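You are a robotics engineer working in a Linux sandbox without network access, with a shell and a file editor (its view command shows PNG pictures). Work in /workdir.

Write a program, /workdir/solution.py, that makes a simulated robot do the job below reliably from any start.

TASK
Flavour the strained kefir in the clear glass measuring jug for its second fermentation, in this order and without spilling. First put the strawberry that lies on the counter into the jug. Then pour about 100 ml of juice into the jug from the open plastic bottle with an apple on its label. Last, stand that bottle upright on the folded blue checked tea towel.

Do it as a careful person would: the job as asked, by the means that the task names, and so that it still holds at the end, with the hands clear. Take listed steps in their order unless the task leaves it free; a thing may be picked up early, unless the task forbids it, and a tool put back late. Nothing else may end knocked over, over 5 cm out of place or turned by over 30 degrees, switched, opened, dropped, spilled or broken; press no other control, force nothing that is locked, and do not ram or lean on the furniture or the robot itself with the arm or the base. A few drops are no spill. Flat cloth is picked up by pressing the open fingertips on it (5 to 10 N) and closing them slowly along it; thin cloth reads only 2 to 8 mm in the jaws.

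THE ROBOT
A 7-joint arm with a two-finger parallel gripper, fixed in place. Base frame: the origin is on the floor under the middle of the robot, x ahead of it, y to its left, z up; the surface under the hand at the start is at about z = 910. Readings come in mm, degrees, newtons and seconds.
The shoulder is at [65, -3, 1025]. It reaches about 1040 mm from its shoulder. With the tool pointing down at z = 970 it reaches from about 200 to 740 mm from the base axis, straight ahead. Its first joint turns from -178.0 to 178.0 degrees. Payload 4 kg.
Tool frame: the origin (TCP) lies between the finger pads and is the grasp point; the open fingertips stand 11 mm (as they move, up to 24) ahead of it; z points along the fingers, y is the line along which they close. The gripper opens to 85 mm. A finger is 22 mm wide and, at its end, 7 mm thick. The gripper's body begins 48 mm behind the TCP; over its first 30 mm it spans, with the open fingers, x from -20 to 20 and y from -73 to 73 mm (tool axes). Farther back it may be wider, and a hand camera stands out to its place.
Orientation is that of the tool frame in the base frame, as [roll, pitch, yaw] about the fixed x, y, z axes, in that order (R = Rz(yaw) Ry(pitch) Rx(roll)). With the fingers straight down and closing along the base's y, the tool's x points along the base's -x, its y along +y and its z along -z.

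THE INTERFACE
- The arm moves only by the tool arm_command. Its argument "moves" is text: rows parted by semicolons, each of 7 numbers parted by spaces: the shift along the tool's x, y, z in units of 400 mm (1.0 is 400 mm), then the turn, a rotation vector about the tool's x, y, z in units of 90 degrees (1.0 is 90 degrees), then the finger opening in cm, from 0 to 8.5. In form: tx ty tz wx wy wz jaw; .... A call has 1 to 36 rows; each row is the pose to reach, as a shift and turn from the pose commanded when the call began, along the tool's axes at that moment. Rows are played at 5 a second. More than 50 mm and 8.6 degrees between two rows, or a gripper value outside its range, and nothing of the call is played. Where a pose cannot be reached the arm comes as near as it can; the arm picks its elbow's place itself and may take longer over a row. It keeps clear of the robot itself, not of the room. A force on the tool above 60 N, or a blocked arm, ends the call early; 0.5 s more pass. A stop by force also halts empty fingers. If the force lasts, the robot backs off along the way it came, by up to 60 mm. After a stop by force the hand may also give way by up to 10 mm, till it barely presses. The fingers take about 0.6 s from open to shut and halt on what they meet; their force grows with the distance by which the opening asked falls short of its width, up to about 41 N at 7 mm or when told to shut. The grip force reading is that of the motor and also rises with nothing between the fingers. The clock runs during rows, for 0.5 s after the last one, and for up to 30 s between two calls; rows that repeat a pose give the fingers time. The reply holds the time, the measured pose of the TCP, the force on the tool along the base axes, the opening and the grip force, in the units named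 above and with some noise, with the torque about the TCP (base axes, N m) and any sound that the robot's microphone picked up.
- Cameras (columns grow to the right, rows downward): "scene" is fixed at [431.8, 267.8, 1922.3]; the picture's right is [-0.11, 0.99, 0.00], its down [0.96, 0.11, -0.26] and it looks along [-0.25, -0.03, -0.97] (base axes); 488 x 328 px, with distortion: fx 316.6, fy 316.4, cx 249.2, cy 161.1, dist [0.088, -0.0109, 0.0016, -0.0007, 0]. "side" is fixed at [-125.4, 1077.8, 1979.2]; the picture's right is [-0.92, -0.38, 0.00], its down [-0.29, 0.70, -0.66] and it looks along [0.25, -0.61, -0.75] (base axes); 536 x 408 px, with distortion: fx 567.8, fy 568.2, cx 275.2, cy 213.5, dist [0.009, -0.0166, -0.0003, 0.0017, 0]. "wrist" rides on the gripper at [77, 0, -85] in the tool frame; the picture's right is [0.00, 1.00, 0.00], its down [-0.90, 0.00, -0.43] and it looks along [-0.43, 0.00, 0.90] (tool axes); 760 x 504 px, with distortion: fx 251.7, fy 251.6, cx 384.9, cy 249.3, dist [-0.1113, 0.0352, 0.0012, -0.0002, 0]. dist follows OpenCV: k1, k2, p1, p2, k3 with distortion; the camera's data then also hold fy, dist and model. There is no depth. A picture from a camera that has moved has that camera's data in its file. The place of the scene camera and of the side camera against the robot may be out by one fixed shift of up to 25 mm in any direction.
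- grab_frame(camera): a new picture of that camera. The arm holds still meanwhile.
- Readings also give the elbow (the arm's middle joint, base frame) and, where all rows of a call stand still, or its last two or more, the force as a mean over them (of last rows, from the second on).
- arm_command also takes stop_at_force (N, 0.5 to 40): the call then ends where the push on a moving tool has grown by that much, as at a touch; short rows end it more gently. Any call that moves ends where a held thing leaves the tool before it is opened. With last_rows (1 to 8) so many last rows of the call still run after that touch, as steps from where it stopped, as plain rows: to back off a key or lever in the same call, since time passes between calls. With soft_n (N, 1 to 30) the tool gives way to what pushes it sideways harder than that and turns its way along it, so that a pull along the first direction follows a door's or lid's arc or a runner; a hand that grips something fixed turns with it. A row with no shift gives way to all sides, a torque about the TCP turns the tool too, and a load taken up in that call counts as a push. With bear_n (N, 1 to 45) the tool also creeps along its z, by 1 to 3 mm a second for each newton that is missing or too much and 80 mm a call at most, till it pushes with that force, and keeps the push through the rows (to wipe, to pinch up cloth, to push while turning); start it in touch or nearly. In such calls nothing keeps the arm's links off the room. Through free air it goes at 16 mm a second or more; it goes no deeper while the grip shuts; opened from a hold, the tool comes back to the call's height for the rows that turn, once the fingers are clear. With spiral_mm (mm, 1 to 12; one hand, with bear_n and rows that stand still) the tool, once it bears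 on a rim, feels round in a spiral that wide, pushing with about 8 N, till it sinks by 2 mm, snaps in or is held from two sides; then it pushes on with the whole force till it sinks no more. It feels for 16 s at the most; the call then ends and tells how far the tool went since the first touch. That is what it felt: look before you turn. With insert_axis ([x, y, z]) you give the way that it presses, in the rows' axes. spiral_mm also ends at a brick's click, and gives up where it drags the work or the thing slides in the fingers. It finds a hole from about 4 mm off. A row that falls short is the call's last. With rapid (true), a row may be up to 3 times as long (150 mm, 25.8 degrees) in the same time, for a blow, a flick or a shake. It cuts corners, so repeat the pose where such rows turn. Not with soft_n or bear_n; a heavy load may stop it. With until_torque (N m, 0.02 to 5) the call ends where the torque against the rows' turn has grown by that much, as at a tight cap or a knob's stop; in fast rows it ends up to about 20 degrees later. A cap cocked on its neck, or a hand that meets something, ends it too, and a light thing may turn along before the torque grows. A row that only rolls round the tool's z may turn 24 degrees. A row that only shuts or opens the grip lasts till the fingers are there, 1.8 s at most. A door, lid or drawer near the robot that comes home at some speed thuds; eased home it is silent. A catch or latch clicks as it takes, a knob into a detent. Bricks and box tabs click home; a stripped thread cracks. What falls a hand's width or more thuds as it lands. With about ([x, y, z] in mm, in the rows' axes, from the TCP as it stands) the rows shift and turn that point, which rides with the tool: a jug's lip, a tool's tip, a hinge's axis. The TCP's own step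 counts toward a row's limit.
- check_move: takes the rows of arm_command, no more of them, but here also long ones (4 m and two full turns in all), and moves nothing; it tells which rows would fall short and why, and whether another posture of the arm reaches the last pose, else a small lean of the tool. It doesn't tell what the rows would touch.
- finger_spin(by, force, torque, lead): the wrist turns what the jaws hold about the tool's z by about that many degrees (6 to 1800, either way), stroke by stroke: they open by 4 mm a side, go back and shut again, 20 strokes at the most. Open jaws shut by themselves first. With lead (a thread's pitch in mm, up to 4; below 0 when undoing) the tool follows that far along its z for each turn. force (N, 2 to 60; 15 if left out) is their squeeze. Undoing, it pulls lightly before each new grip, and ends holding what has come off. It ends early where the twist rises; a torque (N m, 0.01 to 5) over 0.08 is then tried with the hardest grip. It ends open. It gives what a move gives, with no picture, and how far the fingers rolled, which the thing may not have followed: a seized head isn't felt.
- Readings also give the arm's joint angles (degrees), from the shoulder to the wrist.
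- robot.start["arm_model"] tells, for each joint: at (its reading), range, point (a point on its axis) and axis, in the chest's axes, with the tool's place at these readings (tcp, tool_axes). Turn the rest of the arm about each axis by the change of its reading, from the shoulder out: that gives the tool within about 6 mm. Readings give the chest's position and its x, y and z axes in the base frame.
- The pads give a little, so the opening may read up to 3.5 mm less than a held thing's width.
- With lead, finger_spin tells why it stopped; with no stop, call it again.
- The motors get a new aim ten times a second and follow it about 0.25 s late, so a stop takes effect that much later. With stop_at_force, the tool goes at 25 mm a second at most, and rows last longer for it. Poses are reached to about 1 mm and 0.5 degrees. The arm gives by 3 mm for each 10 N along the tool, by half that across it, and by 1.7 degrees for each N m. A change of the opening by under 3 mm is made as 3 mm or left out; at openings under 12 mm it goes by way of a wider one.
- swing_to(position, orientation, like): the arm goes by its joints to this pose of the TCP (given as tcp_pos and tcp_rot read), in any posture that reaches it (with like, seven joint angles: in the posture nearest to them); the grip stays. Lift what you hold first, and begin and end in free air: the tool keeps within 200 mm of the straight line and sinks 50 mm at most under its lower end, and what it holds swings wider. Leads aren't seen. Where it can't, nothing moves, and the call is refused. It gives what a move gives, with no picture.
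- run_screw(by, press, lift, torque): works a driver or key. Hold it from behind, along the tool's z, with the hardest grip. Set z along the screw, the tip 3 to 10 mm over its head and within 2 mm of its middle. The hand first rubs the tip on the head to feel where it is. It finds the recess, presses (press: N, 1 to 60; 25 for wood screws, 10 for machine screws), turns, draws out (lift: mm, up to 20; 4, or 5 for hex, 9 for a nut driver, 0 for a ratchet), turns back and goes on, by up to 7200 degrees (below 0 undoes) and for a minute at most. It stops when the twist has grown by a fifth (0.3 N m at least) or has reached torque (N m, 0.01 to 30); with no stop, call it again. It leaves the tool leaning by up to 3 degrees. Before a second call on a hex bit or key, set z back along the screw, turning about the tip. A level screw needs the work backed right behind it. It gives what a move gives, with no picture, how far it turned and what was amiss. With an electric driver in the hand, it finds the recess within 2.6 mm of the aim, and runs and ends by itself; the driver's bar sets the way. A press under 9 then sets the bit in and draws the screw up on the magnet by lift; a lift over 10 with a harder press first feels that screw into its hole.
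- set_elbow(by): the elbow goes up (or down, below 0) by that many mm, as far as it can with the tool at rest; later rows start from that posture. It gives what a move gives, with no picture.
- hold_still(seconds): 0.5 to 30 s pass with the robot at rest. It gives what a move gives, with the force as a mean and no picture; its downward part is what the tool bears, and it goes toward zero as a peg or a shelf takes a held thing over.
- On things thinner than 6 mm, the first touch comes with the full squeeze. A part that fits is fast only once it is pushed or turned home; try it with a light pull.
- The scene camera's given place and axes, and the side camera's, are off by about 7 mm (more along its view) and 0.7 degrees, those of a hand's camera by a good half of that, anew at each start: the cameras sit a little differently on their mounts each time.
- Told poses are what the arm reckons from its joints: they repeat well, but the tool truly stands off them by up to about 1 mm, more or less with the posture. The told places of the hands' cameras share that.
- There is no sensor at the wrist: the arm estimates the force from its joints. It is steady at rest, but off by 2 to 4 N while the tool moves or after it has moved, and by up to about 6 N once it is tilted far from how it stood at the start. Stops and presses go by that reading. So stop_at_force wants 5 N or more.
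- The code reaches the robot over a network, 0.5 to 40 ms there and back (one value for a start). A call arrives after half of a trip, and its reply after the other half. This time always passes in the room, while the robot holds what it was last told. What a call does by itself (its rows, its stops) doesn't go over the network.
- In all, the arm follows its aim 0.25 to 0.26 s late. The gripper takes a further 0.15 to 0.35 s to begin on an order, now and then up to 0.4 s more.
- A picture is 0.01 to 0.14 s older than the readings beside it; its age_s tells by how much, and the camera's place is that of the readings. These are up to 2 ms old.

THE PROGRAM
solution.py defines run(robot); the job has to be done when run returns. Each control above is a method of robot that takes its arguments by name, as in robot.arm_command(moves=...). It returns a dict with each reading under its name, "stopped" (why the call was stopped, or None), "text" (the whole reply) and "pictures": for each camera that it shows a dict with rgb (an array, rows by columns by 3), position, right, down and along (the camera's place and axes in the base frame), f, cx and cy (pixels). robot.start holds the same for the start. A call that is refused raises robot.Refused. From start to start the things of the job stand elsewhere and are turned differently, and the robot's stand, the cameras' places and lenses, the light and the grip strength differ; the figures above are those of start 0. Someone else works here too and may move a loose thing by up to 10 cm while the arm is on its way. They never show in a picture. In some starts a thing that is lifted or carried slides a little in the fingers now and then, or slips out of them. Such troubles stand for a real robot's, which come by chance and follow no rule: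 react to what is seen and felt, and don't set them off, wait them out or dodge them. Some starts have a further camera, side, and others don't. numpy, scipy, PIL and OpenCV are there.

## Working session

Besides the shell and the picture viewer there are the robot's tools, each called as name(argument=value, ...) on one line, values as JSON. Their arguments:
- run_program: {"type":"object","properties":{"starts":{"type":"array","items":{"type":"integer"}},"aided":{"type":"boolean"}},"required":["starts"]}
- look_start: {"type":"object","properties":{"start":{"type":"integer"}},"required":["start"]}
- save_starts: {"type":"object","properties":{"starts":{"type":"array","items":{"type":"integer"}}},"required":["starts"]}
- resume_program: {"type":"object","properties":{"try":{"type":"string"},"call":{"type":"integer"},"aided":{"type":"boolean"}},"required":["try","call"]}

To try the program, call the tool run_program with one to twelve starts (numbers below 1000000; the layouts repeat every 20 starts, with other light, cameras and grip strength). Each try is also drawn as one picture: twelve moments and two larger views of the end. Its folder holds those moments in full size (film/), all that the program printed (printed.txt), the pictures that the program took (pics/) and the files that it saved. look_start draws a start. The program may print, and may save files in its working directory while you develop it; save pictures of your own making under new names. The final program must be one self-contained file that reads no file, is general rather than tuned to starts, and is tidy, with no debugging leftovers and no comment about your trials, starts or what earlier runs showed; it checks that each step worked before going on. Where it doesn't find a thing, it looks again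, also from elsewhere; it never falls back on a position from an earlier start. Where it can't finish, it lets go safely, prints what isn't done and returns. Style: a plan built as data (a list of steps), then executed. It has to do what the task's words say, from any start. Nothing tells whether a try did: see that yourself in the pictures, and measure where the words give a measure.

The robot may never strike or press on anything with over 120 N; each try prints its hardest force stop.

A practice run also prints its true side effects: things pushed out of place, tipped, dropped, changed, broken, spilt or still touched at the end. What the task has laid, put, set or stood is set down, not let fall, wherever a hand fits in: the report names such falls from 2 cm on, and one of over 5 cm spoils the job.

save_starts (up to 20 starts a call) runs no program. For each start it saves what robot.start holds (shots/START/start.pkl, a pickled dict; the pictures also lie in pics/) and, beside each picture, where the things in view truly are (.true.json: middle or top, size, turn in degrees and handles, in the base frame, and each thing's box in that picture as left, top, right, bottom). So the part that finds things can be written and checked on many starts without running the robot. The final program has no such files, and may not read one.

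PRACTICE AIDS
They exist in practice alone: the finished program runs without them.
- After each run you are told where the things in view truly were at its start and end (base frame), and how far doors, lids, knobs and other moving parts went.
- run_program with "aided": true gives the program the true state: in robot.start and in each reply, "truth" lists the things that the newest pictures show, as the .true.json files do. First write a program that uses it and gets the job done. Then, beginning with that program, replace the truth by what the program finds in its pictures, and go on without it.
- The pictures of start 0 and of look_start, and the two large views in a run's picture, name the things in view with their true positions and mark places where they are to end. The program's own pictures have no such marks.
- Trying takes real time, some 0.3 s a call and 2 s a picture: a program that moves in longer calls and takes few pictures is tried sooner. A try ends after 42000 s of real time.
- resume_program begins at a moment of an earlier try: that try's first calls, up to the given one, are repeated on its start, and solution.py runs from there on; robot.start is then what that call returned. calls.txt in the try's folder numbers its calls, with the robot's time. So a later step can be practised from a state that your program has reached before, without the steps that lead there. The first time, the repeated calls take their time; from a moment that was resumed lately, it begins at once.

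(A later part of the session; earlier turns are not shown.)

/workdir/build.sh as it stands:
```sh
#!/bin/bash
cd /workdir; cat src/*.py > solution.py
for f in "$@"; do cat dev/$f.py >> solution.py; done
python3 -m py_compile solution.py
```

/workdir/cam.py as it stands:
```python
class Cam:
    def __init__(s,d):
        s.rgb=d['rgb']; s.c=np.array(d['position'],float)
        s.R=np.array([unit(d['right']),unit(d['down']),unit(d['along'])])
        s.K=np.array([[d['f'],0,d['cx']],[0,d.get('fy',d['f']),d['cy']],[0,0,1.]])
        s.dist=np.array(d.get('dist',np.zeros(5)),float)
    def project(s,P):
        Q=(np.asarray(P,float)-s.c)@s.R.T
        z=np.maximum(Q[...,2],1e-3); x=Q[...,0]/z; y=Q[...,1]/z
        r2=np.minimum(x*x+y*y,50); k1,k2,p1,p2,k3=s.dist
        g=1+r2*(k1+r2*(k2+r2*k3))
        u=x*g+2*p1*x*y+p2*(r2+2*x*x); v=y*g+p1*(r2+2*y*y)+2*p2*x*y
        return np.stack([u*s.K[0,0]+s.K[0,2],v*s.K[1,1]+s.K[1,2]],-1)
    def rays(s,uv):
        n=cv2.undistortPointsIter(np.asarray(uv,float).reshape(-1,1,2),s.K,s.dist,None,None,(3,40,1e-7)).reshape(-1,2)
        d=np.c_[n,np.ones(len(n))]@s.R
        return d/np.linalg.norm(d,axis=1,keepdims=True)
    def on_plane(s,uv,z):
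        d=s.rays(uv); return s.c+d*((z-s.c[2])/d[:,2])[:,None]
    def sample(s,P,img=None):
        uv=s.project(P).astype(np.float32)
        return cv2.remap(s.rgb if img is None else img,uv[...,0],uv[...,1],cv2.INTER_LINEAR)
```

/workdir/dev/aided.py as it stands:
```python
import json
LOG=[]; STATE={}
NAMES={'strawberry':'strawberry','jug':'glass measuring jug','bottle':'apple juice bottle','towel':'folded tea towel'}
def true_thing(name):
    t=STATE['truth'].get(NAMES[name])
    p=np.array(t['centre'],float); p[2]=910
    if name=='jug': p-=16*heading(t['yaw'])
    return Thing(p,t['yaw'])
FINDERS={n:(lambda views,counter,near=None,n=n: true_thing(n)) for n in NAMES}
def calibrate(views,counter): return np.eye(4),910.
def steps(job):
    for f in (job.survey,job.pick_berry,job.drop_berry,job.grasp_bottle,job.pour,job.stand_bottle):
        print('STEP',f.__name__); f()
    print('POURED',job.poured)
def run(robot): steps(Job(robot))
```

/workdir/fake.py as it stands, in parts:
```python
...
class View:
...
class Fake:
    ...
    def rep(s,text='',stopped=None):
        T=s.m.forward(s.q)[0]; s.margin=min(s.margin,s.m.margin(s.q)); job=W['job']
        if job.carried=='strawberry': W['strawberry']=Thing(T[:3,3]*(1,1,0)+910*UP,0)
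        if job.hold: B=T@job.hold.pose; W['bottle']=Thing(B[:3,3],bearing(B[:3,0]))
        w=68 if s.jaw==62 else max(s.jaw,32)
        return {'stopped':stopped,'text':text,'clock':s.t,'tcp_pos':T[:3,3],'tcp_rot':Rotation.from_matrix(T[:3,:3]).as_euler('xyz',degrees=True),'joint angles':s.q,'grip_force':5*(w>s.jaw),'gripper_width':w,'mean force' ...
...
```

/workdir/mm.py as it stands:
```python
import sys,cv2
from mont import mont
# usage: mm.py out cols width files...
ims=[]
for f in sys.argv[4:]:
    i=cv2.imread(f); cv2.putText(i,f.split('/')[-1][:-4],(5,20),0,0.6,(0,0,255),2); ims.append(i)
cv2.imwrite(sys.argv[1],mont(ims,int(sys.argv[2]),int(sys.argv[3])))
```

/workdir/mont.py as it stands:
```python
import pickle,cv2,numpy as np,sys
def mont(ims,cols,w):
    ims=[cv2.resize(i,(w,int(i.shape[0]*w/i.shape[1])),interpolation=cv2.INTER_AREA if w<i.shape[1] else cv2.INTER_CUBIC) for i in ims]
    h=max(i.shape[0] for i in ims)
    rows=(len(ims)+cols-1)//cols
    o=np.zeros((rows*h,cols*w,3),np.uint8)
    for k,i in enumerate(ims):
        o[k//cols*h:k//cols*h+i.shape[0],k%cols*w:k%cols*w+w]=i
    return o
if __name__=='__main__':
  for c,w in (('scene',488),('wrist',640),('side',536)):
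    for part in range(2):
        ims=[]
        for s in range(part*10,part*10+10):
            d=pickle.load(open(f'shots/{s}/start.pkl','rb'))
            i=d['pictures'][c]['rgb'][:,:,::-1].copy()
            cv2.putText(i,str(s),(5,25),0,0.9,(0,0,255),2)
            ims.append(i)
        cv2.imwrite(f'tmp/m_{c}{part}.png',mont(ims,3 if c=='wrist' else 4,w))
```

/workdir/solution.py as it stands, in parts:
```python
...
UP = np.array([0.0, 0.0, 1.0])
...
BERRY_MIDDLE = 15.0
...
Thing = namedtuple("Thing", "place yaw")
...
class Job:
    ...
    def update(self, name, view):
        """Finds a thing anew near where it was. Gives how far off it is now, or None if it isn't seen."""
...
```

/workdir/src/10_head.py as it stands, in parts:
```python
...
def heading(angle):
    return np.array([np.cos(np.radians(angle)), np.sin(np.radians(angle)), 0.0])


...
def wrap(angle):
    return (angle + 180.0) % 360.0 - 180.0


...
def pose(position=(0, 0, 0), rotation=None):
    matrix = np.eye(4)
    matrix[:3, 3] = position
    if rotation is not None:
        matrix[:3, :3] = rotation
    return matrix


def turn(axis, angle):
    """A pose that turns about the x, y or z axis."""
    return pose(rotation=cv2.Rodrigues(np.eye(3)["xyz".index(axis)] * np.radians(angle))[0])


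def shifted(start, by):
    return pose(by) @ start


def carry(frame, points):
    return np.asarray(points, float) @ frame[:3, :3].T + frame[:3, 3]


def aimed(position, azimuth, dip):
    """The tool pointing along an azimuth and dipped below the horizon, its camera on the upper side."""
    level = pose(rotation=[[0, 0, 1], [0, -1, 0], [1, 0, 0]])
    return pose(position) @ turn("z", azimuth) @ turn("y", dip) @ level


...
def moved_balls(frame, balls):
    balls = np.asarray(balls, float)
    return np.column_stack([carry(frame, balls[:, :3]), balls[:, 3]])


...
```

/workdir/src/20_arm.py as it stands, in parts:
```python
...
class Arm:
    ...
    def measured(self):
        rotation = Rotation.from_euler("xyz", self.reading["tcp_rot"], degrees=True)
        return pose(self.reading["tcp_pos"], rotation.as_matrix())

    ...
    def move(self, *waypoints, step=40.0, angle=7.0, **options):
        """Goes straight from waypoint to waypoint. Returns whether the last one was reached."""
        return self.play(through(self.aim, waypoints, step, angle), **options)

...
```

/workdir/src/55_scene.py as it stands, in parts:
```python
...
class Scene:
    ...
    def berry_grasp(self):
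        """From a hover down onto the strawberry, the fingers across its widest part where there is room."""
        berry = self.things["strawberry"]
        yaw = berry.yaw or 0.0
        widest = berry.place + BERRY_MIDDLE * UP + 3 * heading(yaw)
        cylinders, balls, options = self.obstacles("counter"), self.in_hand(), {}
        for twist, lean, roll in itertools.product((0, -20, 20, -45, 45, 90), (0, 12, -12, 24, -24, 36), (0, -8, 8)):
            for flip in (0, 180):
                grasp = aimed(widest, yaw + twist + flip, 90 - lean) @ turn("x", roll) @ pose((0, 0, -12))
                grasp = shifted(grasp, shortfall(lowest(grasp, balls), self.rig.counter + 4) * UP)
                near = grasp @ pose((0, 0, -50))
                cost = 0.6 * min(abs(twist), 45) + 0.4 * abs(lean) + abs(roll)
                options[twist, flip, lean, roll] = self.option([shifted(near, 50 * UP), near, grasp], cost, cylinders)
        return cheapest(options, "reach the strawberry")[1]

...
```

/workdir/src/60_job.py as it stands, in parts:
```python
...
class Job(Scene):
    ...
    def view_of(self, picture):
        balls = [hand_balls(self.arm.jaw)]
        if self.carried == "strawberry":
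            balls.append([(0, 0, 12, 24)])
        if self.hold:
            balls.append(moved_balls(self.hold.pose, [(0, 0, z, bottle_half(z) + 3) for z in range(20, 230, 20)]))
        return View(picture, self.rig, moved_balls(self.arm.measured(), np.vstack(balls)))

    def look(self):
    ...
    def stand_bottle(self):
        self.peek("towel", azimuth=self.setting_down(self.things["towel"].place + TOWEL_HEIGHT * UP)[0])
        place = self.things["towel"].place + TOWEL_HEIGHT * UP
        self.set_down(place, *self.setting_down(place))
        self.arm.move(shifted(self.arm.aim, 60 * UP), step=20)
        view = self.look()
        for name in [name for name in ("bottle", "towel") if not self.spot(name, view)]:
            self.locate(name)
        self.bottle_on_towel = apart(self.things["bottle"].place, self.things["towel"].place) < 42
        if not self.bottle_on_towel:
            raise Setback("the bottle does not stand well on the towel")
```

```bash
cd /workdir && python3 - <<'E'
s=open('src/55_scene.py').read()
s=s.replace('''        yaw = berry.yaw or 0.0
        widest = berry.place + BERRY_MIDDLE * UP + 3 * heading(yaw)
''','''        middle, yaw = berry.place + BERRY_MIDDLE * UP, berry.yaw or 0.0
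''').replace("aimed(widest, yaw","aimed(middle, yaw")
open('src/55_scene.py','w').write(s)
s=open('src/60_job.py').read()
s=s.replace('''        self.arm.move(shifted(self.arm.aim, 60 * UP), step=20)
''','''        self.arm.move(shifted(self.arm.aim, 60 * UP), shifted(self.arm.aim, 60 * UP) @ turn("y", -30), step=20)
''')
s=s.replace('''        return View(picture, self.rig, moved_balls(self.arm.measured(), np.vstack(balls)))
''','''        return View(picture, self.rig, moved_balls(self.arm.measured(), np.vstack(balls)))
''')
open('src/60_job.py','w').write(s)
E
cat > dev/spy.py <<'E'
import json,inspect,traceback,time
STATE={}; LOG=[]
NAMES={'strawberry':'strawberry','jug':'glass measuring jug','bottle':'apple juice bottle','towel':'folded tea towel'}
def _r(v): return [round(float(x),1) for x in v]
def true_thing(name):
    t=STATE['truth'].get(NAMES[name])
    if not t: return None
    p=np.array(t['centre'],float); p[2]=910
    if name=='jug': p-=16*heading(t['yaw'])
    return Thing(p,t['yaw'])
class Spy:
    def __init__(s,r):
        s._r=r; s.start=r.start; s.Refused=r.Refused; s.n=0; s.last=r.start; STATE['truth']={}; s.seen(r.start)
    def seen(s,rep):
        for t in rep.get('truth',[]) or []:
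            o=STATE['truth'].get(t['name']); job=STATE.get('job')
            if o and np.linalg.norm(np.subtract(o['centre'],t['centre']))>2.5 and not (job and NAMES.get(job.carried)==t['name']):
                print('   TRUTH',t['name'],o['centre'],'->',t['centre'],t['yaw'],t['tilt'])
            STATE['truth'][t['name']]=t
    def __getattr__(s,name):
        f=getattr(s._r,name)
        def call(**kw):
            who=[x.function for x in inspect.stack(0)[1:10] if x.function not in('<lambda>','<genexpr>','<listcomp>','<module>','call','run','play','move','must_move','swing','look','go','w')][:3]
            try: rep=f(**kw)
            except s._r.Refused as e:
                print('REFUSED',name,who,e); raise
            s.n+=1; s.seen(rep); job=STATE.get('job')
            if name=='grab_frame':
                LOG.append(dict(n=s.n,cam=kw['camera'],who=who,tcp=s.last['tcp_pos'],rot=s.last['tcp_rot'],jaw=job.arm.jaw,held=job.hold and job.hold.pose.tolist(),carried=job.carried,poured=job.poured,
                    truth={k:v for k,v in STATE['truth'].items()},now=[t['name'] for t in rep.get('truth',[]) or []]))
                json.dump(LOG,open('log.json','w')); print(s.n,'PIC',len(LOG)-1,*who)
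            elif 'tcp_pos' in rep:
                s.last=rep
                extra=[l for l in rep['text'].split('\n') if not l.startswith(('chest','elbow','joint','tcp_','clock','wrist_force','mean force','moment','grip'))]
                print(s.n,name[:5],'/'.join(who),'t',rep['clock'],rep['tcp_pos'],'F',rep.get('mean force',rep['wrist_force']),'w',rep['gripper_width'],rep['grip_force'],'q',[round(v) for v in rep['joint angles']],*extra)
            return rep
        return call
def _after(cls,fn,g):
    f=getattr(cls,fn)
    def w(self,*a,**k):
        out=f(self,*a,**k); g(self,out,*a,**k); return out
    setattr(cls,fn,w)
def _found(job,ok,name,*a):
    t=true_thing(name); f=job.things.get(name)
    if not ok: print('   SEE',name,'NONE')
    else: print('   SEE',name,_r(f.place),f.yaw and round(f.yaw),*(('err',_r((f.place-t.place)[:2]),f.yaw and round(wrap(f.yaw-t.yaw))) if t else ()))
def _held(h,out,view,tool):
    t=STATE['truth'].get(NAMES['bottle']); B=tool@h.pose
    print('   HOLD',_r(h.pose[:3,3]),'level',out,*(('err',_r(carry(np.linalg.inv(B),t['centre'])-116.5*UP),'tilt',round(np.degrees(np.arccos(min(1,B[2,2])))),t['tilt']) if t else ()))
_after(Job,'__init__',lambda job,o,r: STATE.update(job=job))
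_after(Job,'spot',_found); _after(Job,'search',lambda j,ok,name,views,p: len(views)>1 and _found(j,ok,name))
_after(Hold,'follow',_held); _after(Hold,'level',_held)
_after(Job,'meter',lambda j,o,*a: print('   GAUGE',j.weighed,a[1:]))
_cal=calibrate
def calibrate(rig,views):
    _cal(rig,views); print('   RIG',_r(rig.mount[:3,3]),_r(Rotation.from_matrix(rig.mount[:3,:3]).as_rotvec(degrees=True)),round(rig.counter,1),rig.hue)
_run=run
def run(robot):
    t=time.process_time()
    try: _run(Spy(robot))
    except Exception: print(traceback.format_exc())
    print('CPU',time.process_time()-t)
    print('\n'*3+' '*3000)
E
cat > brief.sh <<'E'
#!/bin/bash
# short digest of a dev run
for d in "$@"; do echo "== $d"; grep -vE "^[0-9]+ (swing|hold_|arm_c|PIC)" $d/printed.txt | grep -v '^ *$' | sed 's/^ *//' | cut -c1-170; grep -E "stopped|out of reach|sound|thud" $d/printed.txt | sed -E 's/ q \[[^]]*\]//' | cut -c1-230; done
E
chmod +x brief.sh; rm dev/aided.py; ./build.sh spy; python3 fake.py 0 17
```

```text
0 t=147 cpu=1.9 m=16 look 2(26) straw 9(98) jug 2(100) look 20(21) bottl 10(18) pour 7(9) down 4(13) bottl 0(6) down 5(13) Done: 100
17 t=135 cpu=2.0 m=17 look 2(30) straw 2(185) jug 1(99) look 3(27) bottl 5(18) pour 7(12) down 11(4) bottl 0(5) down 12(4) Done: 99
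```

run_program(starts=[1,9], aided=true)

```text
start 1: the program ran to its end; ended at 203 s after 142 calls; force stops 0; side effects: juice tipped; spilled 359 ml or g; jug was pushed out of place; something was spilt; picture: runs/011_start1/film.png
truly, at the start (base frame, mm): strawberry middle [600.0, 177.0, 925.0], turned 17.0 degrees; glass measuring jug middle [412.0, 259.0, 958.0], turned 77.0 degrees; apple juice bottle middle [604.0, -57.0, 1026.0], turned 8.0 degrees; folded tea towel middle [202.0, 540.0, 918.0], turned 85.0 degrees
truly, at the end (base frame, mm): strawberry middle [419.0, 163.0, 946.0], turned 12.0 degrees; glass measuring jug middle [392.0, 195.0, 958.0], turned 146.0 degrees; apple juice bottle middle [370.0, 130.0, 37.0], turned -111.0 degrees; folded tea towel middle [202.0, 540.0, 918.0], turned 85.0 degrees
truly, parts that move: right unit drawer slides from 0 (shut) to 475 (open) mm: 0 at the start, 0 to 0 on the way, 0 at the end

start 9: the program ran to its end; ended at 40 s after 35 calls; force stops 0; side effects: none; picture: runs/011_start9/film.png
truly, at the start (base frame, mm): strawberry middle [716.0, 134.0, 925.0], turned -141.0 degrees; glass measuring jug middle [546.0, 322.0, 958.0], turned 15.0 degrees; apple juice bottle middle [646.0, 189.0, 1026.0], turned 49.0 degrees; folded tea towel middle [328.0, 419.0, 918.0], turned 108.0 degrees
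truly, at the end (base frame, mm): strawberry middle [716.0, 134.0, 925.0], turned -141.0 degrees; glass measuring jug middle [546.0, 322.0, 958.0], turned 15.0 degrees; apple juice bottle middle [646.0, 189.0, 1026.0], turned 49.0 degrees; folded tea towel middle [328.0, 419.0, 918.0], turned 108.0 degrees; lid middle [849.0, 0.0, 917.0], turned -45.0 degrees; muslin jar cover middle [792.0, 240.0, 910.0], its own corners [[681.0, 217.0, 910.0], [815.0, 130.0, 910.0], [903.0, 264.0, 910.0], [768.0, 351.0, 910.0]], 100% lying open; white plastic funnel middle [955.0, 134.0, 962.0], turned -45.0 degrees; spoon middle [1011.0, -49.0, 919.0], turned 127.0 degrees; cotton string middle [719.0, 402.0, 911.0]; black bottle cap middle [944.0, 308.0, 918.0], turned -45.0 degrees
```

```bash
cd /workdir; ./brief.sh runs/011_start1 runs/011_start9
```

```text
== runs/011_start1
REFUSED swing_to ['travel', 'survey', '_run_code'] it found no way there; nothing moved
RIG [-3.6, 2.4, -6.0] [-0.1, -0.0, 0.1] 909.9 [0.16118734 0.36158904]
SEE bottle [602.3, -57.2, 909.9] 14 err [-1.7, -0.2] 6
SEE jug [405.9, 243.0, 909.9] None err [-2.5, -0.4] None
SEE towel [199.2, 534.7, 909.9] 84 err [-2.8, -5.3] -1
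SEE strawberry [599.4, 178.0, 909.9] None err [-0.6, 1.0] None
SEE strawberry [601.0, 176.4, 909.9] None err [1.0, -0.6] None
SEE bottle NONE
SEE jug [409.6, 239.3, 909.9] None err [1.2, -4.1] None
SEE strawberry [601.4, 176.9, 909.9] 19 err [1.4, -0.1] 2
SEE strawberry [601.3, 176.5, 909.9] 20 err [1.3, -0.5] 3
SEE jug [407.7, 242.0, 909.9] None err [-0.7, -1.4] None
SEE jug [407.3, 241.3, 909.9] None err [-1.1, -2.1] None
SEE strawberry [405.6, 228.5, 909.9] None err [-8.4, -5.5] None
SEE bottle [603.6, -57.5, 909.9] 10 err [-0.4, -0.5] 2
SEE bottle [601.2, -56.8, 909.9] 0 err [-2.8, 0.2] -8
Trying to pick up the bottle: the bottle has been moved.
SEE bottle [602.8, -58.9, 909.9] 6 err [-1.2, -1.9] -2
SEE bottle [600.7, -56.1, 909.9] -2 err [-3.3, 0.9] -10
SEE bottle [600.7, -56.1, 909.9] -14 err [-3.3, 0.9] -22
Trying to pick up the bottle: the bottle has been moved.
SEE bottle [602.8, -58.9, 909.9] 7 err [-1.2, -1.9] -1
SEE bottle [601.1, -56.5, 909.9] -2 err [-2.9, 0.5] -10
SEE bottle [601.1, -56.5, 909.9] -17 err [-2.9, 0.5] -25
Trying to pick up the bottle: the bottle has been moved.
SEE bottle [603.0, -58.8, 909.9] 3 err [-1.0, -1.8] -5
SEE bottle [602.6, -58.4, 909.9] 6 err [-1.4, -1.4] -2
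SEE bottle [602.9, -58.7, 909.9] 9 err [-1.1, -1.7] 1
SEE bottle [603.6, -59.1, 909.9] 7 err [-0.4, -2.1] -1
HOLD [-103.9, 0.3, 66.3] level 123.45185771641367 err [0.3, -0.2, 0.6] tilt 1 1
HOLD [-136.2, 0.3, 82.5] level None err [1.4, -1.0, 0.4] tilt 0 0
HOLD [-148.7, 0.4, 93.7] level None err [3.0, -1.7, 10.4] tilt 46 42
SEE jug [408.4, 242.7, 909.9] None err [0.0, -0.7] None
HOLD [-148.7, 0.4, 93.7] level None err [19.2, -16.9, 5.5] tilt 72 49
Trying to pour the juice: the bottle has slipped out of the fingers.
TRUTH apple juice bottle [306.0, 305.0, 1021.0] -> [314.0, 300.0, 1016.0] 32.0 47
TRUTH strawberry [414.0, 234.0, 946.0] -> [416.0, 184.0, 945.0] 82.0 46
TRUTH glass measuring jug [412.0, 259.0, 958.0] -> [392.0, 195.0, 958.0] 146.0 0
TRUTH apple juice bottle [314.0, 300.0, 1016.0] -> [370.0, 131.0, 37.0] -111.0 90
TRUTH strawberry [416.0, 184.0, 945.0] -> [419.0, 163.0, 946.0] 12.0 45
SEE bottle NONE
SEE bottle NONE
Trying to pick up the bottle: there is no way to look.
SEE bottle NONE
SEE bottle NONE
Trying to pick up the bottle: there is no way to look.
SEE bottle NONE
SEE bottle NONE
Trying to pick up the bottle: there is no way to look.
SEE bottle NONE
SEE bottle NONE
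Trying to pick up the bottle: there is no way to look.
Not done: pick up the bottle; pour the juice; stand the bottle on the towel.
CPU 14.918760944
115 swing travel/locate/take_bottle t 172.0 [594.3, 139.3, 1029.5] F [-1.2, -0.6, -1.0] w 84.8 0.0 heard: thud, thud
== runs/011_start9
RIG [-2.3, 5.6, 2.6] [-0.0, -0.1, 0.1] 910.0 [0.18893367 0.3999446 ]
SEE bottle [644.9, 189.6, 910.0] -42 err [-1.1, 0.6] -91
SEE jug [526.0, 316.0, 910.0] None err [-4.5, -1.9] None
SEE towel [325.9, 415.8, 910.0] 15 err [-2.1, -3.2] -93
SEE strawberry [711.6, 133.7, 910.0] -136 err [-4.4, -0.3] 5
SEE strawberry [712.7, 133.1, 910.0] -142 err [-3.3, -0.9] -1
SEE bottle [644.9, 188.0, 910.0] -42 err [-1.1, -1.0] -91
SEE jug [629.9, 239.7, 910.0] None err [99.3, -78.2] None
Trying to pick up the strawberry: there is no way to reach the strawberry.
SEE strawberry [712.8, 133.1, 910.0] -139 err [-3.2, -0.9] 2
SEE bottle [645.2, 188.0, 910.0] -54 err [-0.8, -1.0] -103
SEE jug [635.7, 219.9, 910.0] None err [105.2, -98.0] None
Trying to pick up the strawberry: there is no way to reach the strawberry.
SEE strawberry [712.9, 133.0, 910.0] -138 err [-3.1, -1.0] 3
SEE bottle [645.2, 188.0, 910.0] -72 err [-0.8, -1.0] -121
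SEE jug [630.6, 223.2, 910.0] None err [100.1, -94.6] None
Trying to pick up the strawberry: there is no way to reach the strawberry.
SEE strawberry [712.8, 133.0, 910.0] -138 err [-3.2, -1.0] 3
SEE bottle [645.2, 188.0, 910.0] -81 err [-0.8, -1.0] -130
SEE jug [635.6, 219.8, 910.0] None err [105.1, -98.1] None
Trying to pick up the strawberry: there is no way to reach the strawberry.
SEE strawberry [712.9, 133.1, 910.0] -140 err [-3.1, -0.9] 1
SEE bottle [645.2, 188.0, 910.0] -74 err [-0.8, -1.0] -123
SEE jug [635.6, 219.6, 910.0] None err [105.0, -98.2] None
Trying to pick up the strawberry: there is no way to reach the strawberry.
SEE strawberry [712.9, 133.1, 910.0] -138 err [-3.1, -0.9] 3
SEE bottle [645.2, 188.0, 910.0] -83 err [-0.8, -1.0] -132
SEE jug [630.3, 224.2, 910.0] None err [99.8, -93.6] None
Trying to pick up the strawberry: there is no way to reach the strawberry.
SEE strawberry [712.8, 133.1, 910.0] -138 err [-3.2, -0.9] 3
SEE bottle [645.2, 188.0, 910.0] -76 err [-0.8, -1.0] -125
SEE jug [635.4, 219.9, 910.0] None err [104.9, -98.0] None
Trying to pick up the strawberry: there is no way to reach the strawberry.
SEE strawberry [713.0, 133.1, 910.0] -139 err [-3.0, -0.9] 2
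SEE bottle [645.2, 188.0, 910.0] -85 err [-0.8, -1.0] -134
SEE jug [635.6, 219.9, 910.0] None err [105.0, -98.0] None
Trying to pick up the strawberry: there is no way to reach the strawberry.
Not done: pick up the strawberry; put the strawberry into the jug; pick up the bottle; pour the juice; stand the bottle on the towel.
CPU 8.380166267
```

View /workdir/runs/011_start1/film.png

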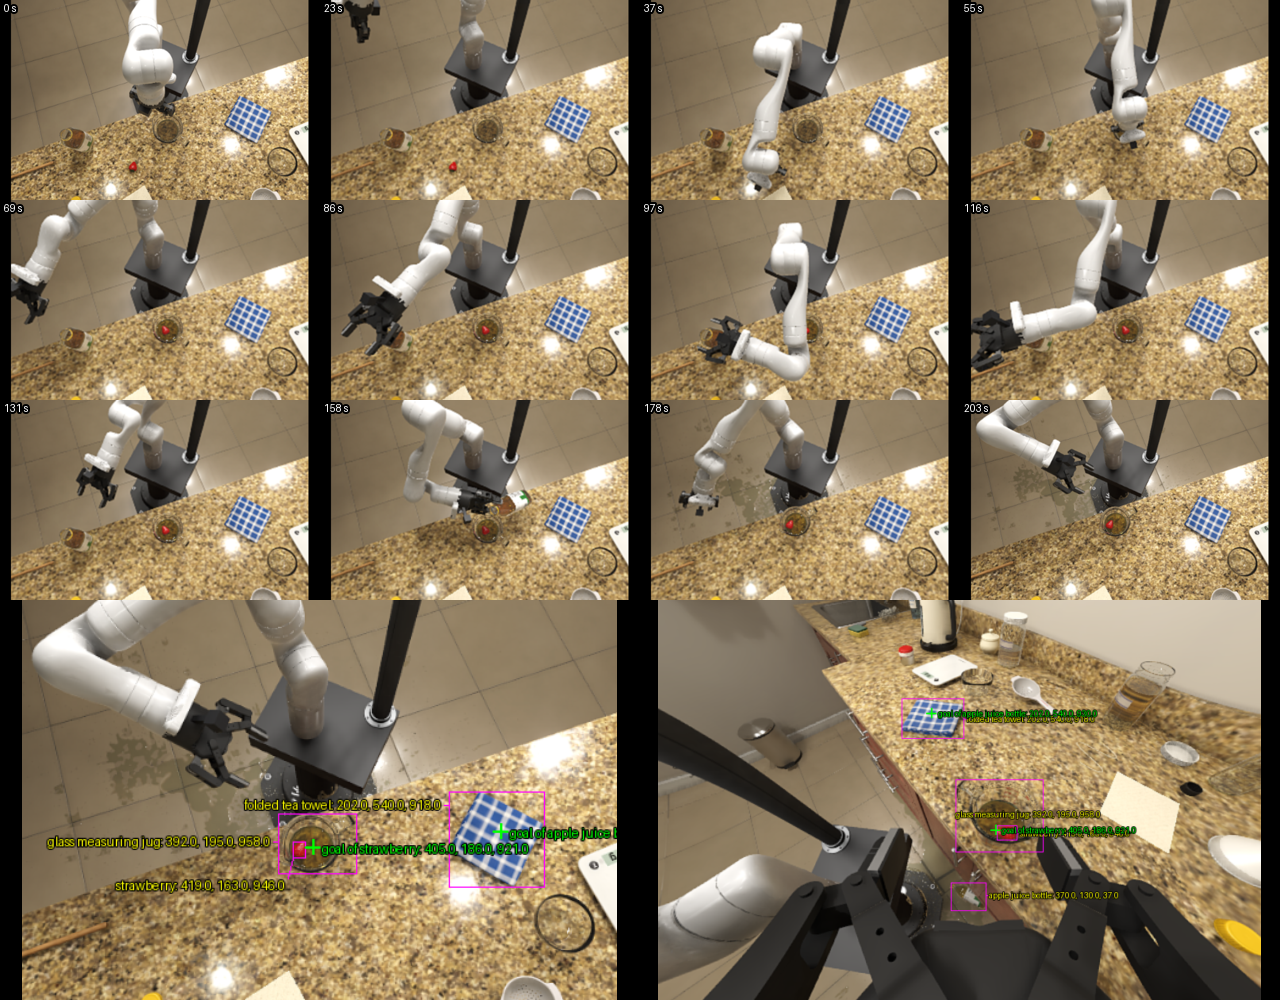

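```bash
cd /workdir && awk '$1>=92 && $1<=118 || /HOLD|Trying|TRUTH/' runs/011_start1/printed.txt | cut -c1-250 | tail -48; ls runs/011_start1/pics/*wrist.png | tr '\n' ' '
```

```text
Trying to pick up the bottle: the bottle has been moved.
Trying to pick up the bottle: the bottle has been moved.
Trying to pick up the bottle: the bottle has been moved.
92 PIC 21 approach take_bottle _run_code
93 arm_c approach/take_bottle/_run_code t 142.8 [592.2, -60.5, 1031.3] F [-2.4, 0.8, -1.0] w 85.1 0.0 q [-16, 14, 6, 133, 46, -38, -27]
94 arm_c set_jaw/take_bottle/_run_code t 144.2 [592.3, -59.4, 1032.4] F [-2.58, 1.63, -0.25] w 69.6 17.4 q [-15, 14, 6, 133, 46, -38, -27]
95 PIC 22 take_bottle _run_code _run_module_as_main
   HOLD [-103.9, 0.3, 66.3] level 123.45185771641367 err [0.3, -0.2, 0.6] tilt 1 1
96 arm_c take_bottle/_run_code/_run_module_as_main t 145.4 [592.9, -60.8, 1041.6] F [-3.1, 0.0, -7.1] w 68.8 22.4 q [-16, 13, 6, 132, 48, -36, -30]
97 arm_c take_bottle/_run_code/_run_module_as_main t 147.7 [591.2, -60.8, 1156.8] F [-1.6, -0.6, -6.2] w 68.8 19.7 q [-19, 0, 2, 119, 93, -25, -80]
98 PIC 23 take_bottle _run_code _run_module_as_main
   HOLD [-136.2, 0.3, 82.5] level None err [1.4, -1.0, 0.4] tilt 0 0
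99 arm_c carry_to/peek/pour t 154.8 [312.9, 197.5, 1171.7] F [0.5, -0.1, -6.4] w 68.8 16.5 q [-9, 3, 4, 109, 127, -98, -111]
100 PIC 24 peek pour _run_code
   HOLD [-148.7, 0.4, 93.7] level None err [3.0, -1.7, 10.4] tilt 46 42
101 arm_c pour/_run_code/_run_module_as_main t 157.9 [332.3, 239.7, 1076.3] F [0.4, -0.6, -7.7] w 66.9 14.0 q [-8, 29, 1, 122, 115, -95, -101]
102 PIC 25 pour _run_code _run_module_as_main
   HOLD [-148.7, 0.4, 93.7] level None err [19.2, -16.9, 5.5] tilt 72 49
103 arm_c meter/pour t 158.7 [332.1, 239.4, 1077.5] F [0.6, 0.1, -7.4] w 68.5 17.0 q [-8, 29, 1, 122, 115, -96, -102]
104 hold_ wait/meter/pour t 159.7 [332.2, 239.5, 1077.2] F [0.44, -0.39, -7.33] w 68.5 15.7 q [-8, 30, 1, 122, 115, -96, -102]
105 hold_ wait/meter/pour t 160.7 [332.2, 239.5, 1077.2] F [0.44, -0.42, -7.24] w 68.5 16.2 q [-8, 30, 1, 122, 115, -96, -102]
106 hold_ wait/meter/pour t 161.7 [332.2, 239.5, 1077.2] F [0.43, -0.43, -7.25] w 68.5 15.4 q [-8, 30, 1, 122, 115, -96, -102]
107 arm_c meter/pour t 162.4 [332.2, 239.7, 1078.2] F [-0.7, -0.7, -8.1] w 68.5 15.1 q [-8, 30, 1, 121, 115, -97, -103]
108 hold_ wait/meter/pour t 163.4 [332.1, 239.7, 1078.5] F [-0.67, -0.69, -8.03] w 68.5 15.6 q [-8, 30, 1, 122, 115, -97, -103]
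109 hold_ wait/meter/pour t 164.4 [332.1, 239.7, 1078.4] F [-0.66, -0.66, -8.02] w 68.5 16.5 q [-8, 30, 1, 122, 115, -97, -103]
110 hold_ wait/meter/pour t 165.4 [332.1, 239.7, 1078.4] F [-0.67, -0.67, -8.02] w 68.5 16.0 q [-8, 30, 1, 122, 115, -97, -103]
111 arm_c meter/pour t 166.1 [332.1, 239.6, 1079.6] F [0.4, -0.5, -8.2] w 68.5 15.2 q [-8, 31, 1, 121, 115, -97, -104]
112 hold_ wait/meter/pour t 167.1 [331.7, 239.5, 1080.0] F [0.46, -0.53, -4.88] w 62.1 0.7 q [-8, 31, 1, 121, 115, -97, -104]
Trying to pour the juice: the bottle has slipped out of the fingers.
   TRUTH apple juice bottle [306.0, 305.0, 1021.0] -> [314.0, 300.0, 1016.0] 32.0 47
113 arm_c set_jaw/recover/_run_code t 168.2 [331.9, 239.3, 1079.8] F [1.35, -0.84, -0.52] w 85.1 0.6 q [-8, 31, 1, 121, 115, -97, -104]
114 arm_c set_jaw/take_bottle/_run_code t 168.9 [331.9, 239.3, 1079.8] F [1.39, -0.97, -0.84] w 85.1 0.3 q [-8, 31, 1, 121, 115, -97, -104]
   TRUTH strawberry [414.0, 234.0, 946.0] -> [416.0, 184.0, 945.0] 82.0 46
   TRUTH glass measuring jug [412.0, 259.0, 958.0] -> [392.0, 195.0, 958.0] 146.0 0
   TRUTH apple juice bottle [314.0, 300.0, 1016.0] -> [370.0, 131.0, 37.0] -111.0 90
115 swing travel/locate/take_bottle t 172.0 [594.3, 139.3, 1029.5] F [-1.2, -0.6, -1.0] w 84.8 0.0 q [-12, 26, 1, 119, 83, -58, -58] heard: thud, thud
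   TRUTH strawberry [416.0, 184.0, 945.0] -> [419.0, 163.0, 946.0] 12.0 45
116 swing travel/locate/take_bottle t 175.1 [660.8, -111.8, 1012.0] F [-1.9, -0.1, 0.4] w 84.8 0.0 q [-17, 21, 0, 117, 50, -18, -11]
117 swing travel/locate/take_bottle t 178.1 [518.5, -221.3, 960.4] F [-1.2, 0.5, -0.3] w 84.8 0.1 q [-22, 16, -1, 114, 19, 21, 35]
118 swing travel/locate/take_bottle t 181.2 [386.4, -86.6, 965.6] F [0.0, -0.4, -1.8] w 84.8 0.1 q [-28, 11, -2, 112, -14, 60, 82]
Trying to pick up the bottle: there is no way to look.
Trying to pick up the bottle: there is no way to look.
Trying to pick up the bottle: there is no way to look.
Trying to pick up the bottle: there is no way to look.
runs/011_start1/pics/000_wrist.png runs/011_start1/pics/007_wrist.png runs/011_start1/pics/010_wrist.png runs/011_start1/pics/012_wrist.png runs/011_start1/pics/014_wrist.png runs/011_start1/pics/019_wrist.png runs/011_start1/pics/024_wrist.png runs/011_start1/pics/026_wrist.png runs/011_start1/pics/041_wrist.png runs/011_start1/pics/043_wrist.png runs/011_start1/pics/048_wrist.png runs/011_start1/pics/053_wrist.png runs/011_start1/pics/062_wrist.png runs/011_start1/pics/070_wrist.png runs/011_start1/pics/077_wrist.png runs/011_start1/pics/079_wrist.png runs/011_start1/pics/088_wrist.png runs/011_start1/pics/094_wrist.png runs/011_start1/pics/096_wrist.png runs/011_start1/pics/105_wrist.png runs/011_start1/pics/109_wrist.png runs/011_start1/pics/112_wrist.png runs/011_start1/pics/114_wrist.png runs/011_start1/pics/117_wrist.png runs/011_start1/pics/121_wrist.png runs/011_start1/pics/123_wrist.png runs/011_start1/pics/126_wrist.png runs/011_start1/pics/146_wrist.png runs/011_start1/pics/148_wrist.png runs/011_start1/pics/153_wrist.png runs/011_start1/pics/155_wrist.png runs/011_start1/pics/159_wrist.png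 runs/011_start1/pics/161_wrist.png runs/011_start1/pics/166_wrist.png runs/011_start1/pics/168_wrist.png 
```

```bash
cd /workdir && python3 mm.py tmp/a.png 4 480 $(ls runs/011_start1/pics/*wrist.png | sed -n 12,31p)
```

```text
(no output)
```

View /workdir/tmp/a.png

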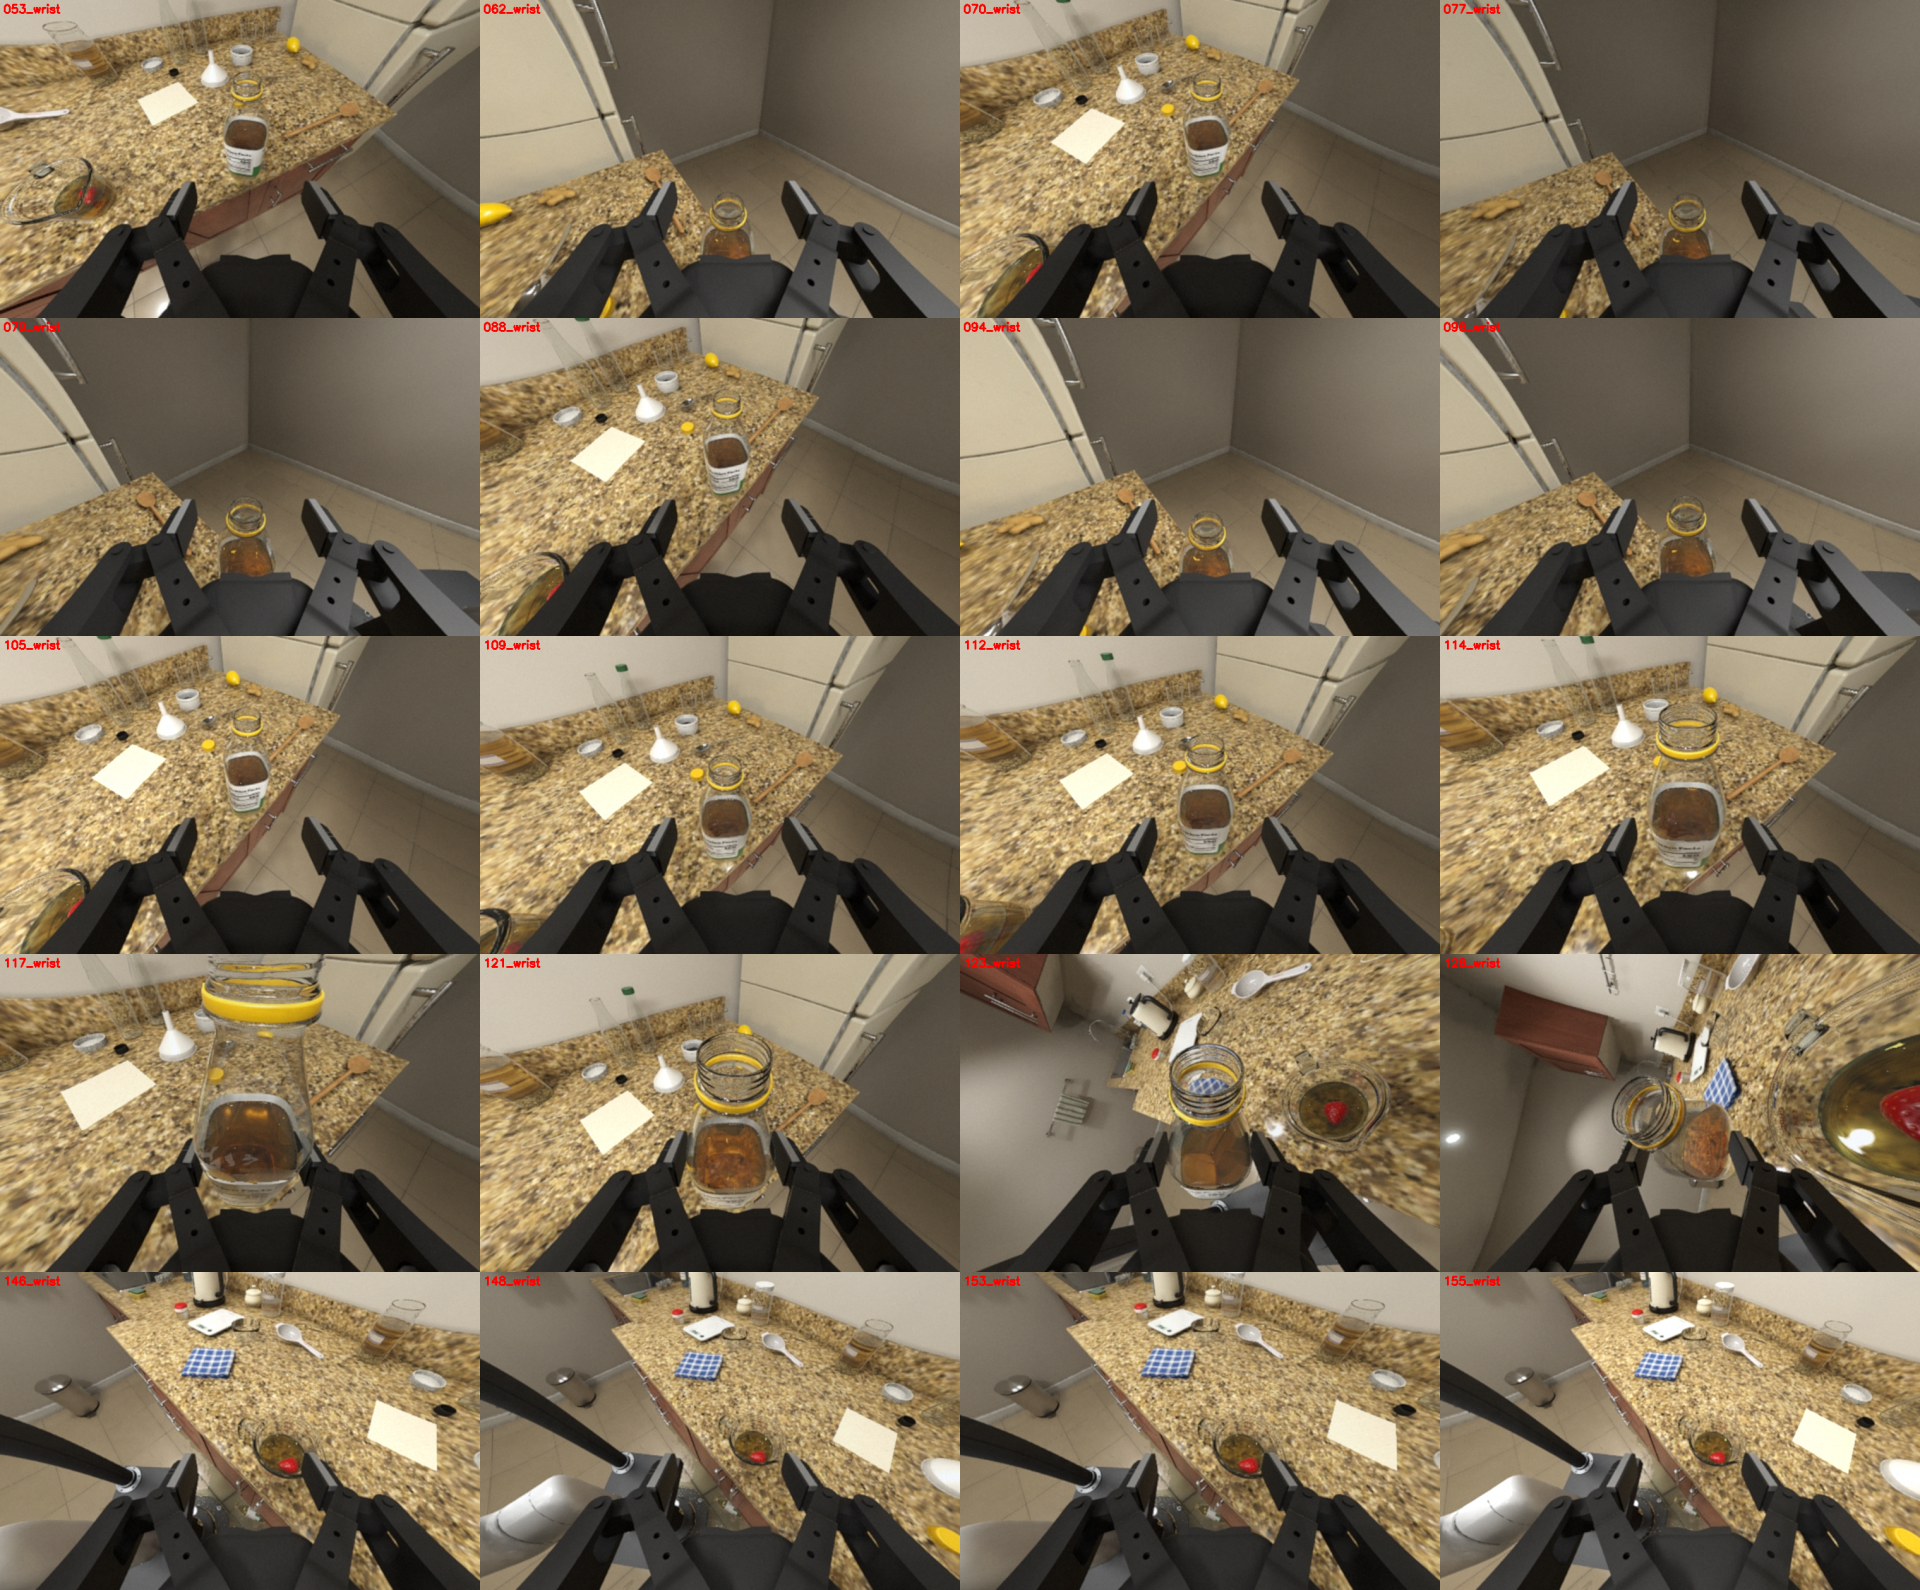

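```bash
cd /workdir && sed -n 88,100p runs/011_start1/calls.txt | cut -c1-150; for k in 0 8 16; do grep -E "set_jaw', 'grasp_bottle|'grasp_bottle'\]|peek" runs/010_start$k/printed.txt | grep -v PIC| sed -E 's/ q .*//' | tail -5; done; cat exp5.py | head -30; cat devlib.py
```

```text
88 138.1 s grab_frame
89 139.4 s arm_command
90 139.4 s grab_frame
91 141.1 s arm_command
92 141.1 s grab_frame
93 142.8 s arm_command
94 144.2 s arm_command
95 144.2 s grab_frame
96 145.4 s arm_command
97 147.7 s arm_command
98 147.7 s grab_frame
99 154.8 s arm_command
100 154.8 s grab_frame
62 arm_c ['set_jaw', 'grasp_bottle', '<module>'] t 85.5 [477.2, 190.7, 1032.0] F [-4.99, 1.96, -0.75] w 67.5 29.7
64 arm_c ['grasp_bottle'] t 86.7 [477.7, 190.4, 1046.7] F [-4.1, 2.3, -5.3] w 68.1 25.2
65 arm_c ['grasp_bottle'] t 88.8 [477.5, 191.1, 1157.0] F [-5.0, 2.8, -6.5] w 68.1 25.4
68 arm_c ['peek', 'pour'] t 94.2 [421.9, 243.6, 1152.6] F [-1.9, 1.3, -6.3] w 68.1 25.6
130 arm_c ['peek', 'stand_bottle'] t 166.9 [250.5, 478.5, 1153.2] F [-3.6, 0.8, -2.4] w 68.1 25.2
58 arm_c ['set_jaw', 'grasp_bottle', '<module>'] t 77.2 [446.7, -430.3, 1033.0] F [-0.69, 1.69, -4.59] w 67.6 30.1
60 arm_c ['grasp_bottle'] t 78.9 [446.6, -430.1, 1045.7] F [-0.4, -0.9, -9.8] w 67.6 28.6
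61 arm_c ['grasp_bottle'] t 81.0 [446.8, -430.5, 1157.2] F [-1.6, -0.4, -9.5] w 68.0 25.5
64 arm_c ['peek', 'pour'] t 86.8 [411.1, -286.4, 1153.0] F [-0.8, 1.4, -9.2] w 68.0 26.1
127 arm_c ['peek', 'stand_bottle'] t 160.9 [468.7, 149.7, 1152.8] F [-0.4, -1.9, -4.1] w 68.0 26.6
64 arm_c ['set_jaw', 'grasp_bottle', '<module>'] t 88.2 [551.3, 119.7, 1032.1] F [-2.89, -0.77, 0.36] w 68.6 15.6
66 arm_c ['grasp_bottle'] t 89.3 [552.0, 119.4, 1046.7] F [-2.2, -2.2, -7.9] w 67.7 21.0
67 arm_c ['grasp_bottle'] t 91.4 [551.5, 120.0, 1156.9] F [-1.5, -0.1, -7.6] w 67.7 20.9
70 arm_c ['peek', 'pour'] t 96.8 [545.5, 174.3, 1156.8] F [-0.9, -1.9, -7.1] w 68.0 21.1
123 arm_c ['peek', 'stand_bottle'] t 158.7 [325.6, 277.6, 1156.6] F [-2.1, 1.0, -8.1] w 68.0 21.5
def run(robot):
    b=Bot(robot)
    T={t['name']:t for t in robot.start['truth']}
    st=np.array(T['strawberry']['centre']); J=T['glass measuring jug']; ju=np.array(J['centre'])
    hd=np.array([np.cos(np.radians(J['yaw'])),np.sin(np.radians(J['yaw'])),0]); ju=ju-16*hd
    def go(p,R):
        q=best(b.arm,p,R,np.array(b.last['joint angles'])); print('like',q); b.swing(p,R,q)
    c=robot.start['pictures']['side']; al=np.array(c['along']); dn=np.array(c['down']); rt=np.array(c['right'])
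    p=np.array(c['position'])+al*620+dn*110
    go(p,frame(dn,rt)); b.grab('side'); print('POSE',b.last['tcp_pos'],b.last['tcp_rot'])
    go(p,frame(dn,-al)); b.grab('side'); print('POSE',b.last['tcp_pos'],b.last['tcp_rot'])
    b.move(p,jaw=34); b.grab('side'); b.move(p,jaw=68); b.grab('side'); b.move(p,jaw=85)
    y=np.radians(T['strawberry']['yaw'])
    R=frame([0,0,-1],[-np.cos(y),-np.sin(y),0])
    go(np.array([st[0],st[1],1180]),R)
    b.move([st[0],st[1],1030],jaw=60); b.grab()
    b.move([st[0],st[1],970]); b.grab()
    g=np.array([st[0],st[1],934.])
    b.move(g,step=10); b.grab()
    for w in (42,38,35,32):
        b.move(g,jaw=w,tag='jaw %d'%w); b.note(robot.hold_still(seconds=.5),'hold')
        if b.last['grip_force']>3: break
    b.grab()
    b.move([st[0],st[1],1100],step=25); b.grab()
    R=frame([0,0,-1],[-np.sin(np.radians(J['yaw'])),np.cos(np.radians(J['yaw'])),0])
    b.move([ju[0],ju[1],1100],R); b.grab()
    b.move([ju[0],ju[1],1000],R,step=25); b.grab()
    b.move([ju[0],ju[1],945],R,step=10,stop_at_force=6); b.grab(); b.grab('side')
    b.move(b.p+[0,0,3]); b.move(b.p,jaw=b.jaw+9); b.note(robot.hold_still(seconds=1),'hold')
    b.move([ju[0],ju[1],1100],R,step=20); b.grab(); b.grab('side')
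import json,glob,pickle
exec(open('/workdir/base.py').read()); exec(open('/workdir/cam.py').read())
np.set_printoptions(precision=1,suppress=True,linewidth=200)
def load(f):
    f=f[:-4] if f.endswith('.png') else f
    d=json.load(open(f+'.json')); d['rgb']=cv2.imread(f+'.png')[:,:,::-1].copy(); return Cam(d)
def vplane(c,o,u,xs,zs,k=4):
    X,Z=np.meshgrid(np.arange(xs[0],xs[1],1/k),np.arange(zs[1],zs[0],-1/k))
    P=np.array([o[0],o[1],910.])+X[...,None]*np.array([u[0],u[1],0])+Z[...,None]*np.array([0,0,1.])
    im=c.sample(P)[:,:,::-1].copy()
    for z in range(int(np.ceil(zs[0]/10))*10,zs[1],10):
        y=int((zs[1]-z)*k); cv2.line(im,(0,y),(14,y),(0,0,255),1); cv2.putText(im,str(z),(16,y+4),0,0.4,(0,0,255),1)
        for x in range(int(np.ceil(xs[0]/10))*10,xs[1],10): cv2.circle(im,(int((x-xs[0])*k),y),1,(255,0,0) if x else (0,0,255),-1)
    return im
def hplane(c,o,z,half,k=3,yaw=0,grid=True):
    a=np.radians(yaw); u=np.array([np.cos(a),np.sin(a),0]); v=np.array([np.sin(a),-np.cos(a),0])
    X,Y=np.meshgrid(np.arange(-half,half,1/k),np.arange(-half,half,1/k))
    im=c.sample(np.array([o[0],o[1],z])+X[...,None]*u+Y[...,None]*v)[:,:,::-1].copy()
    if grid:
        for x in range(-half//10*10,half,10):
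            for y in range(-half//10*10,half,10):
                if x==0 or y==0: cv2.circle(im,(int((x+half)*k),int((y+half)*k)),2 if (x+y)%50==0 else 1,(255,0,0),-1)
    return im
```

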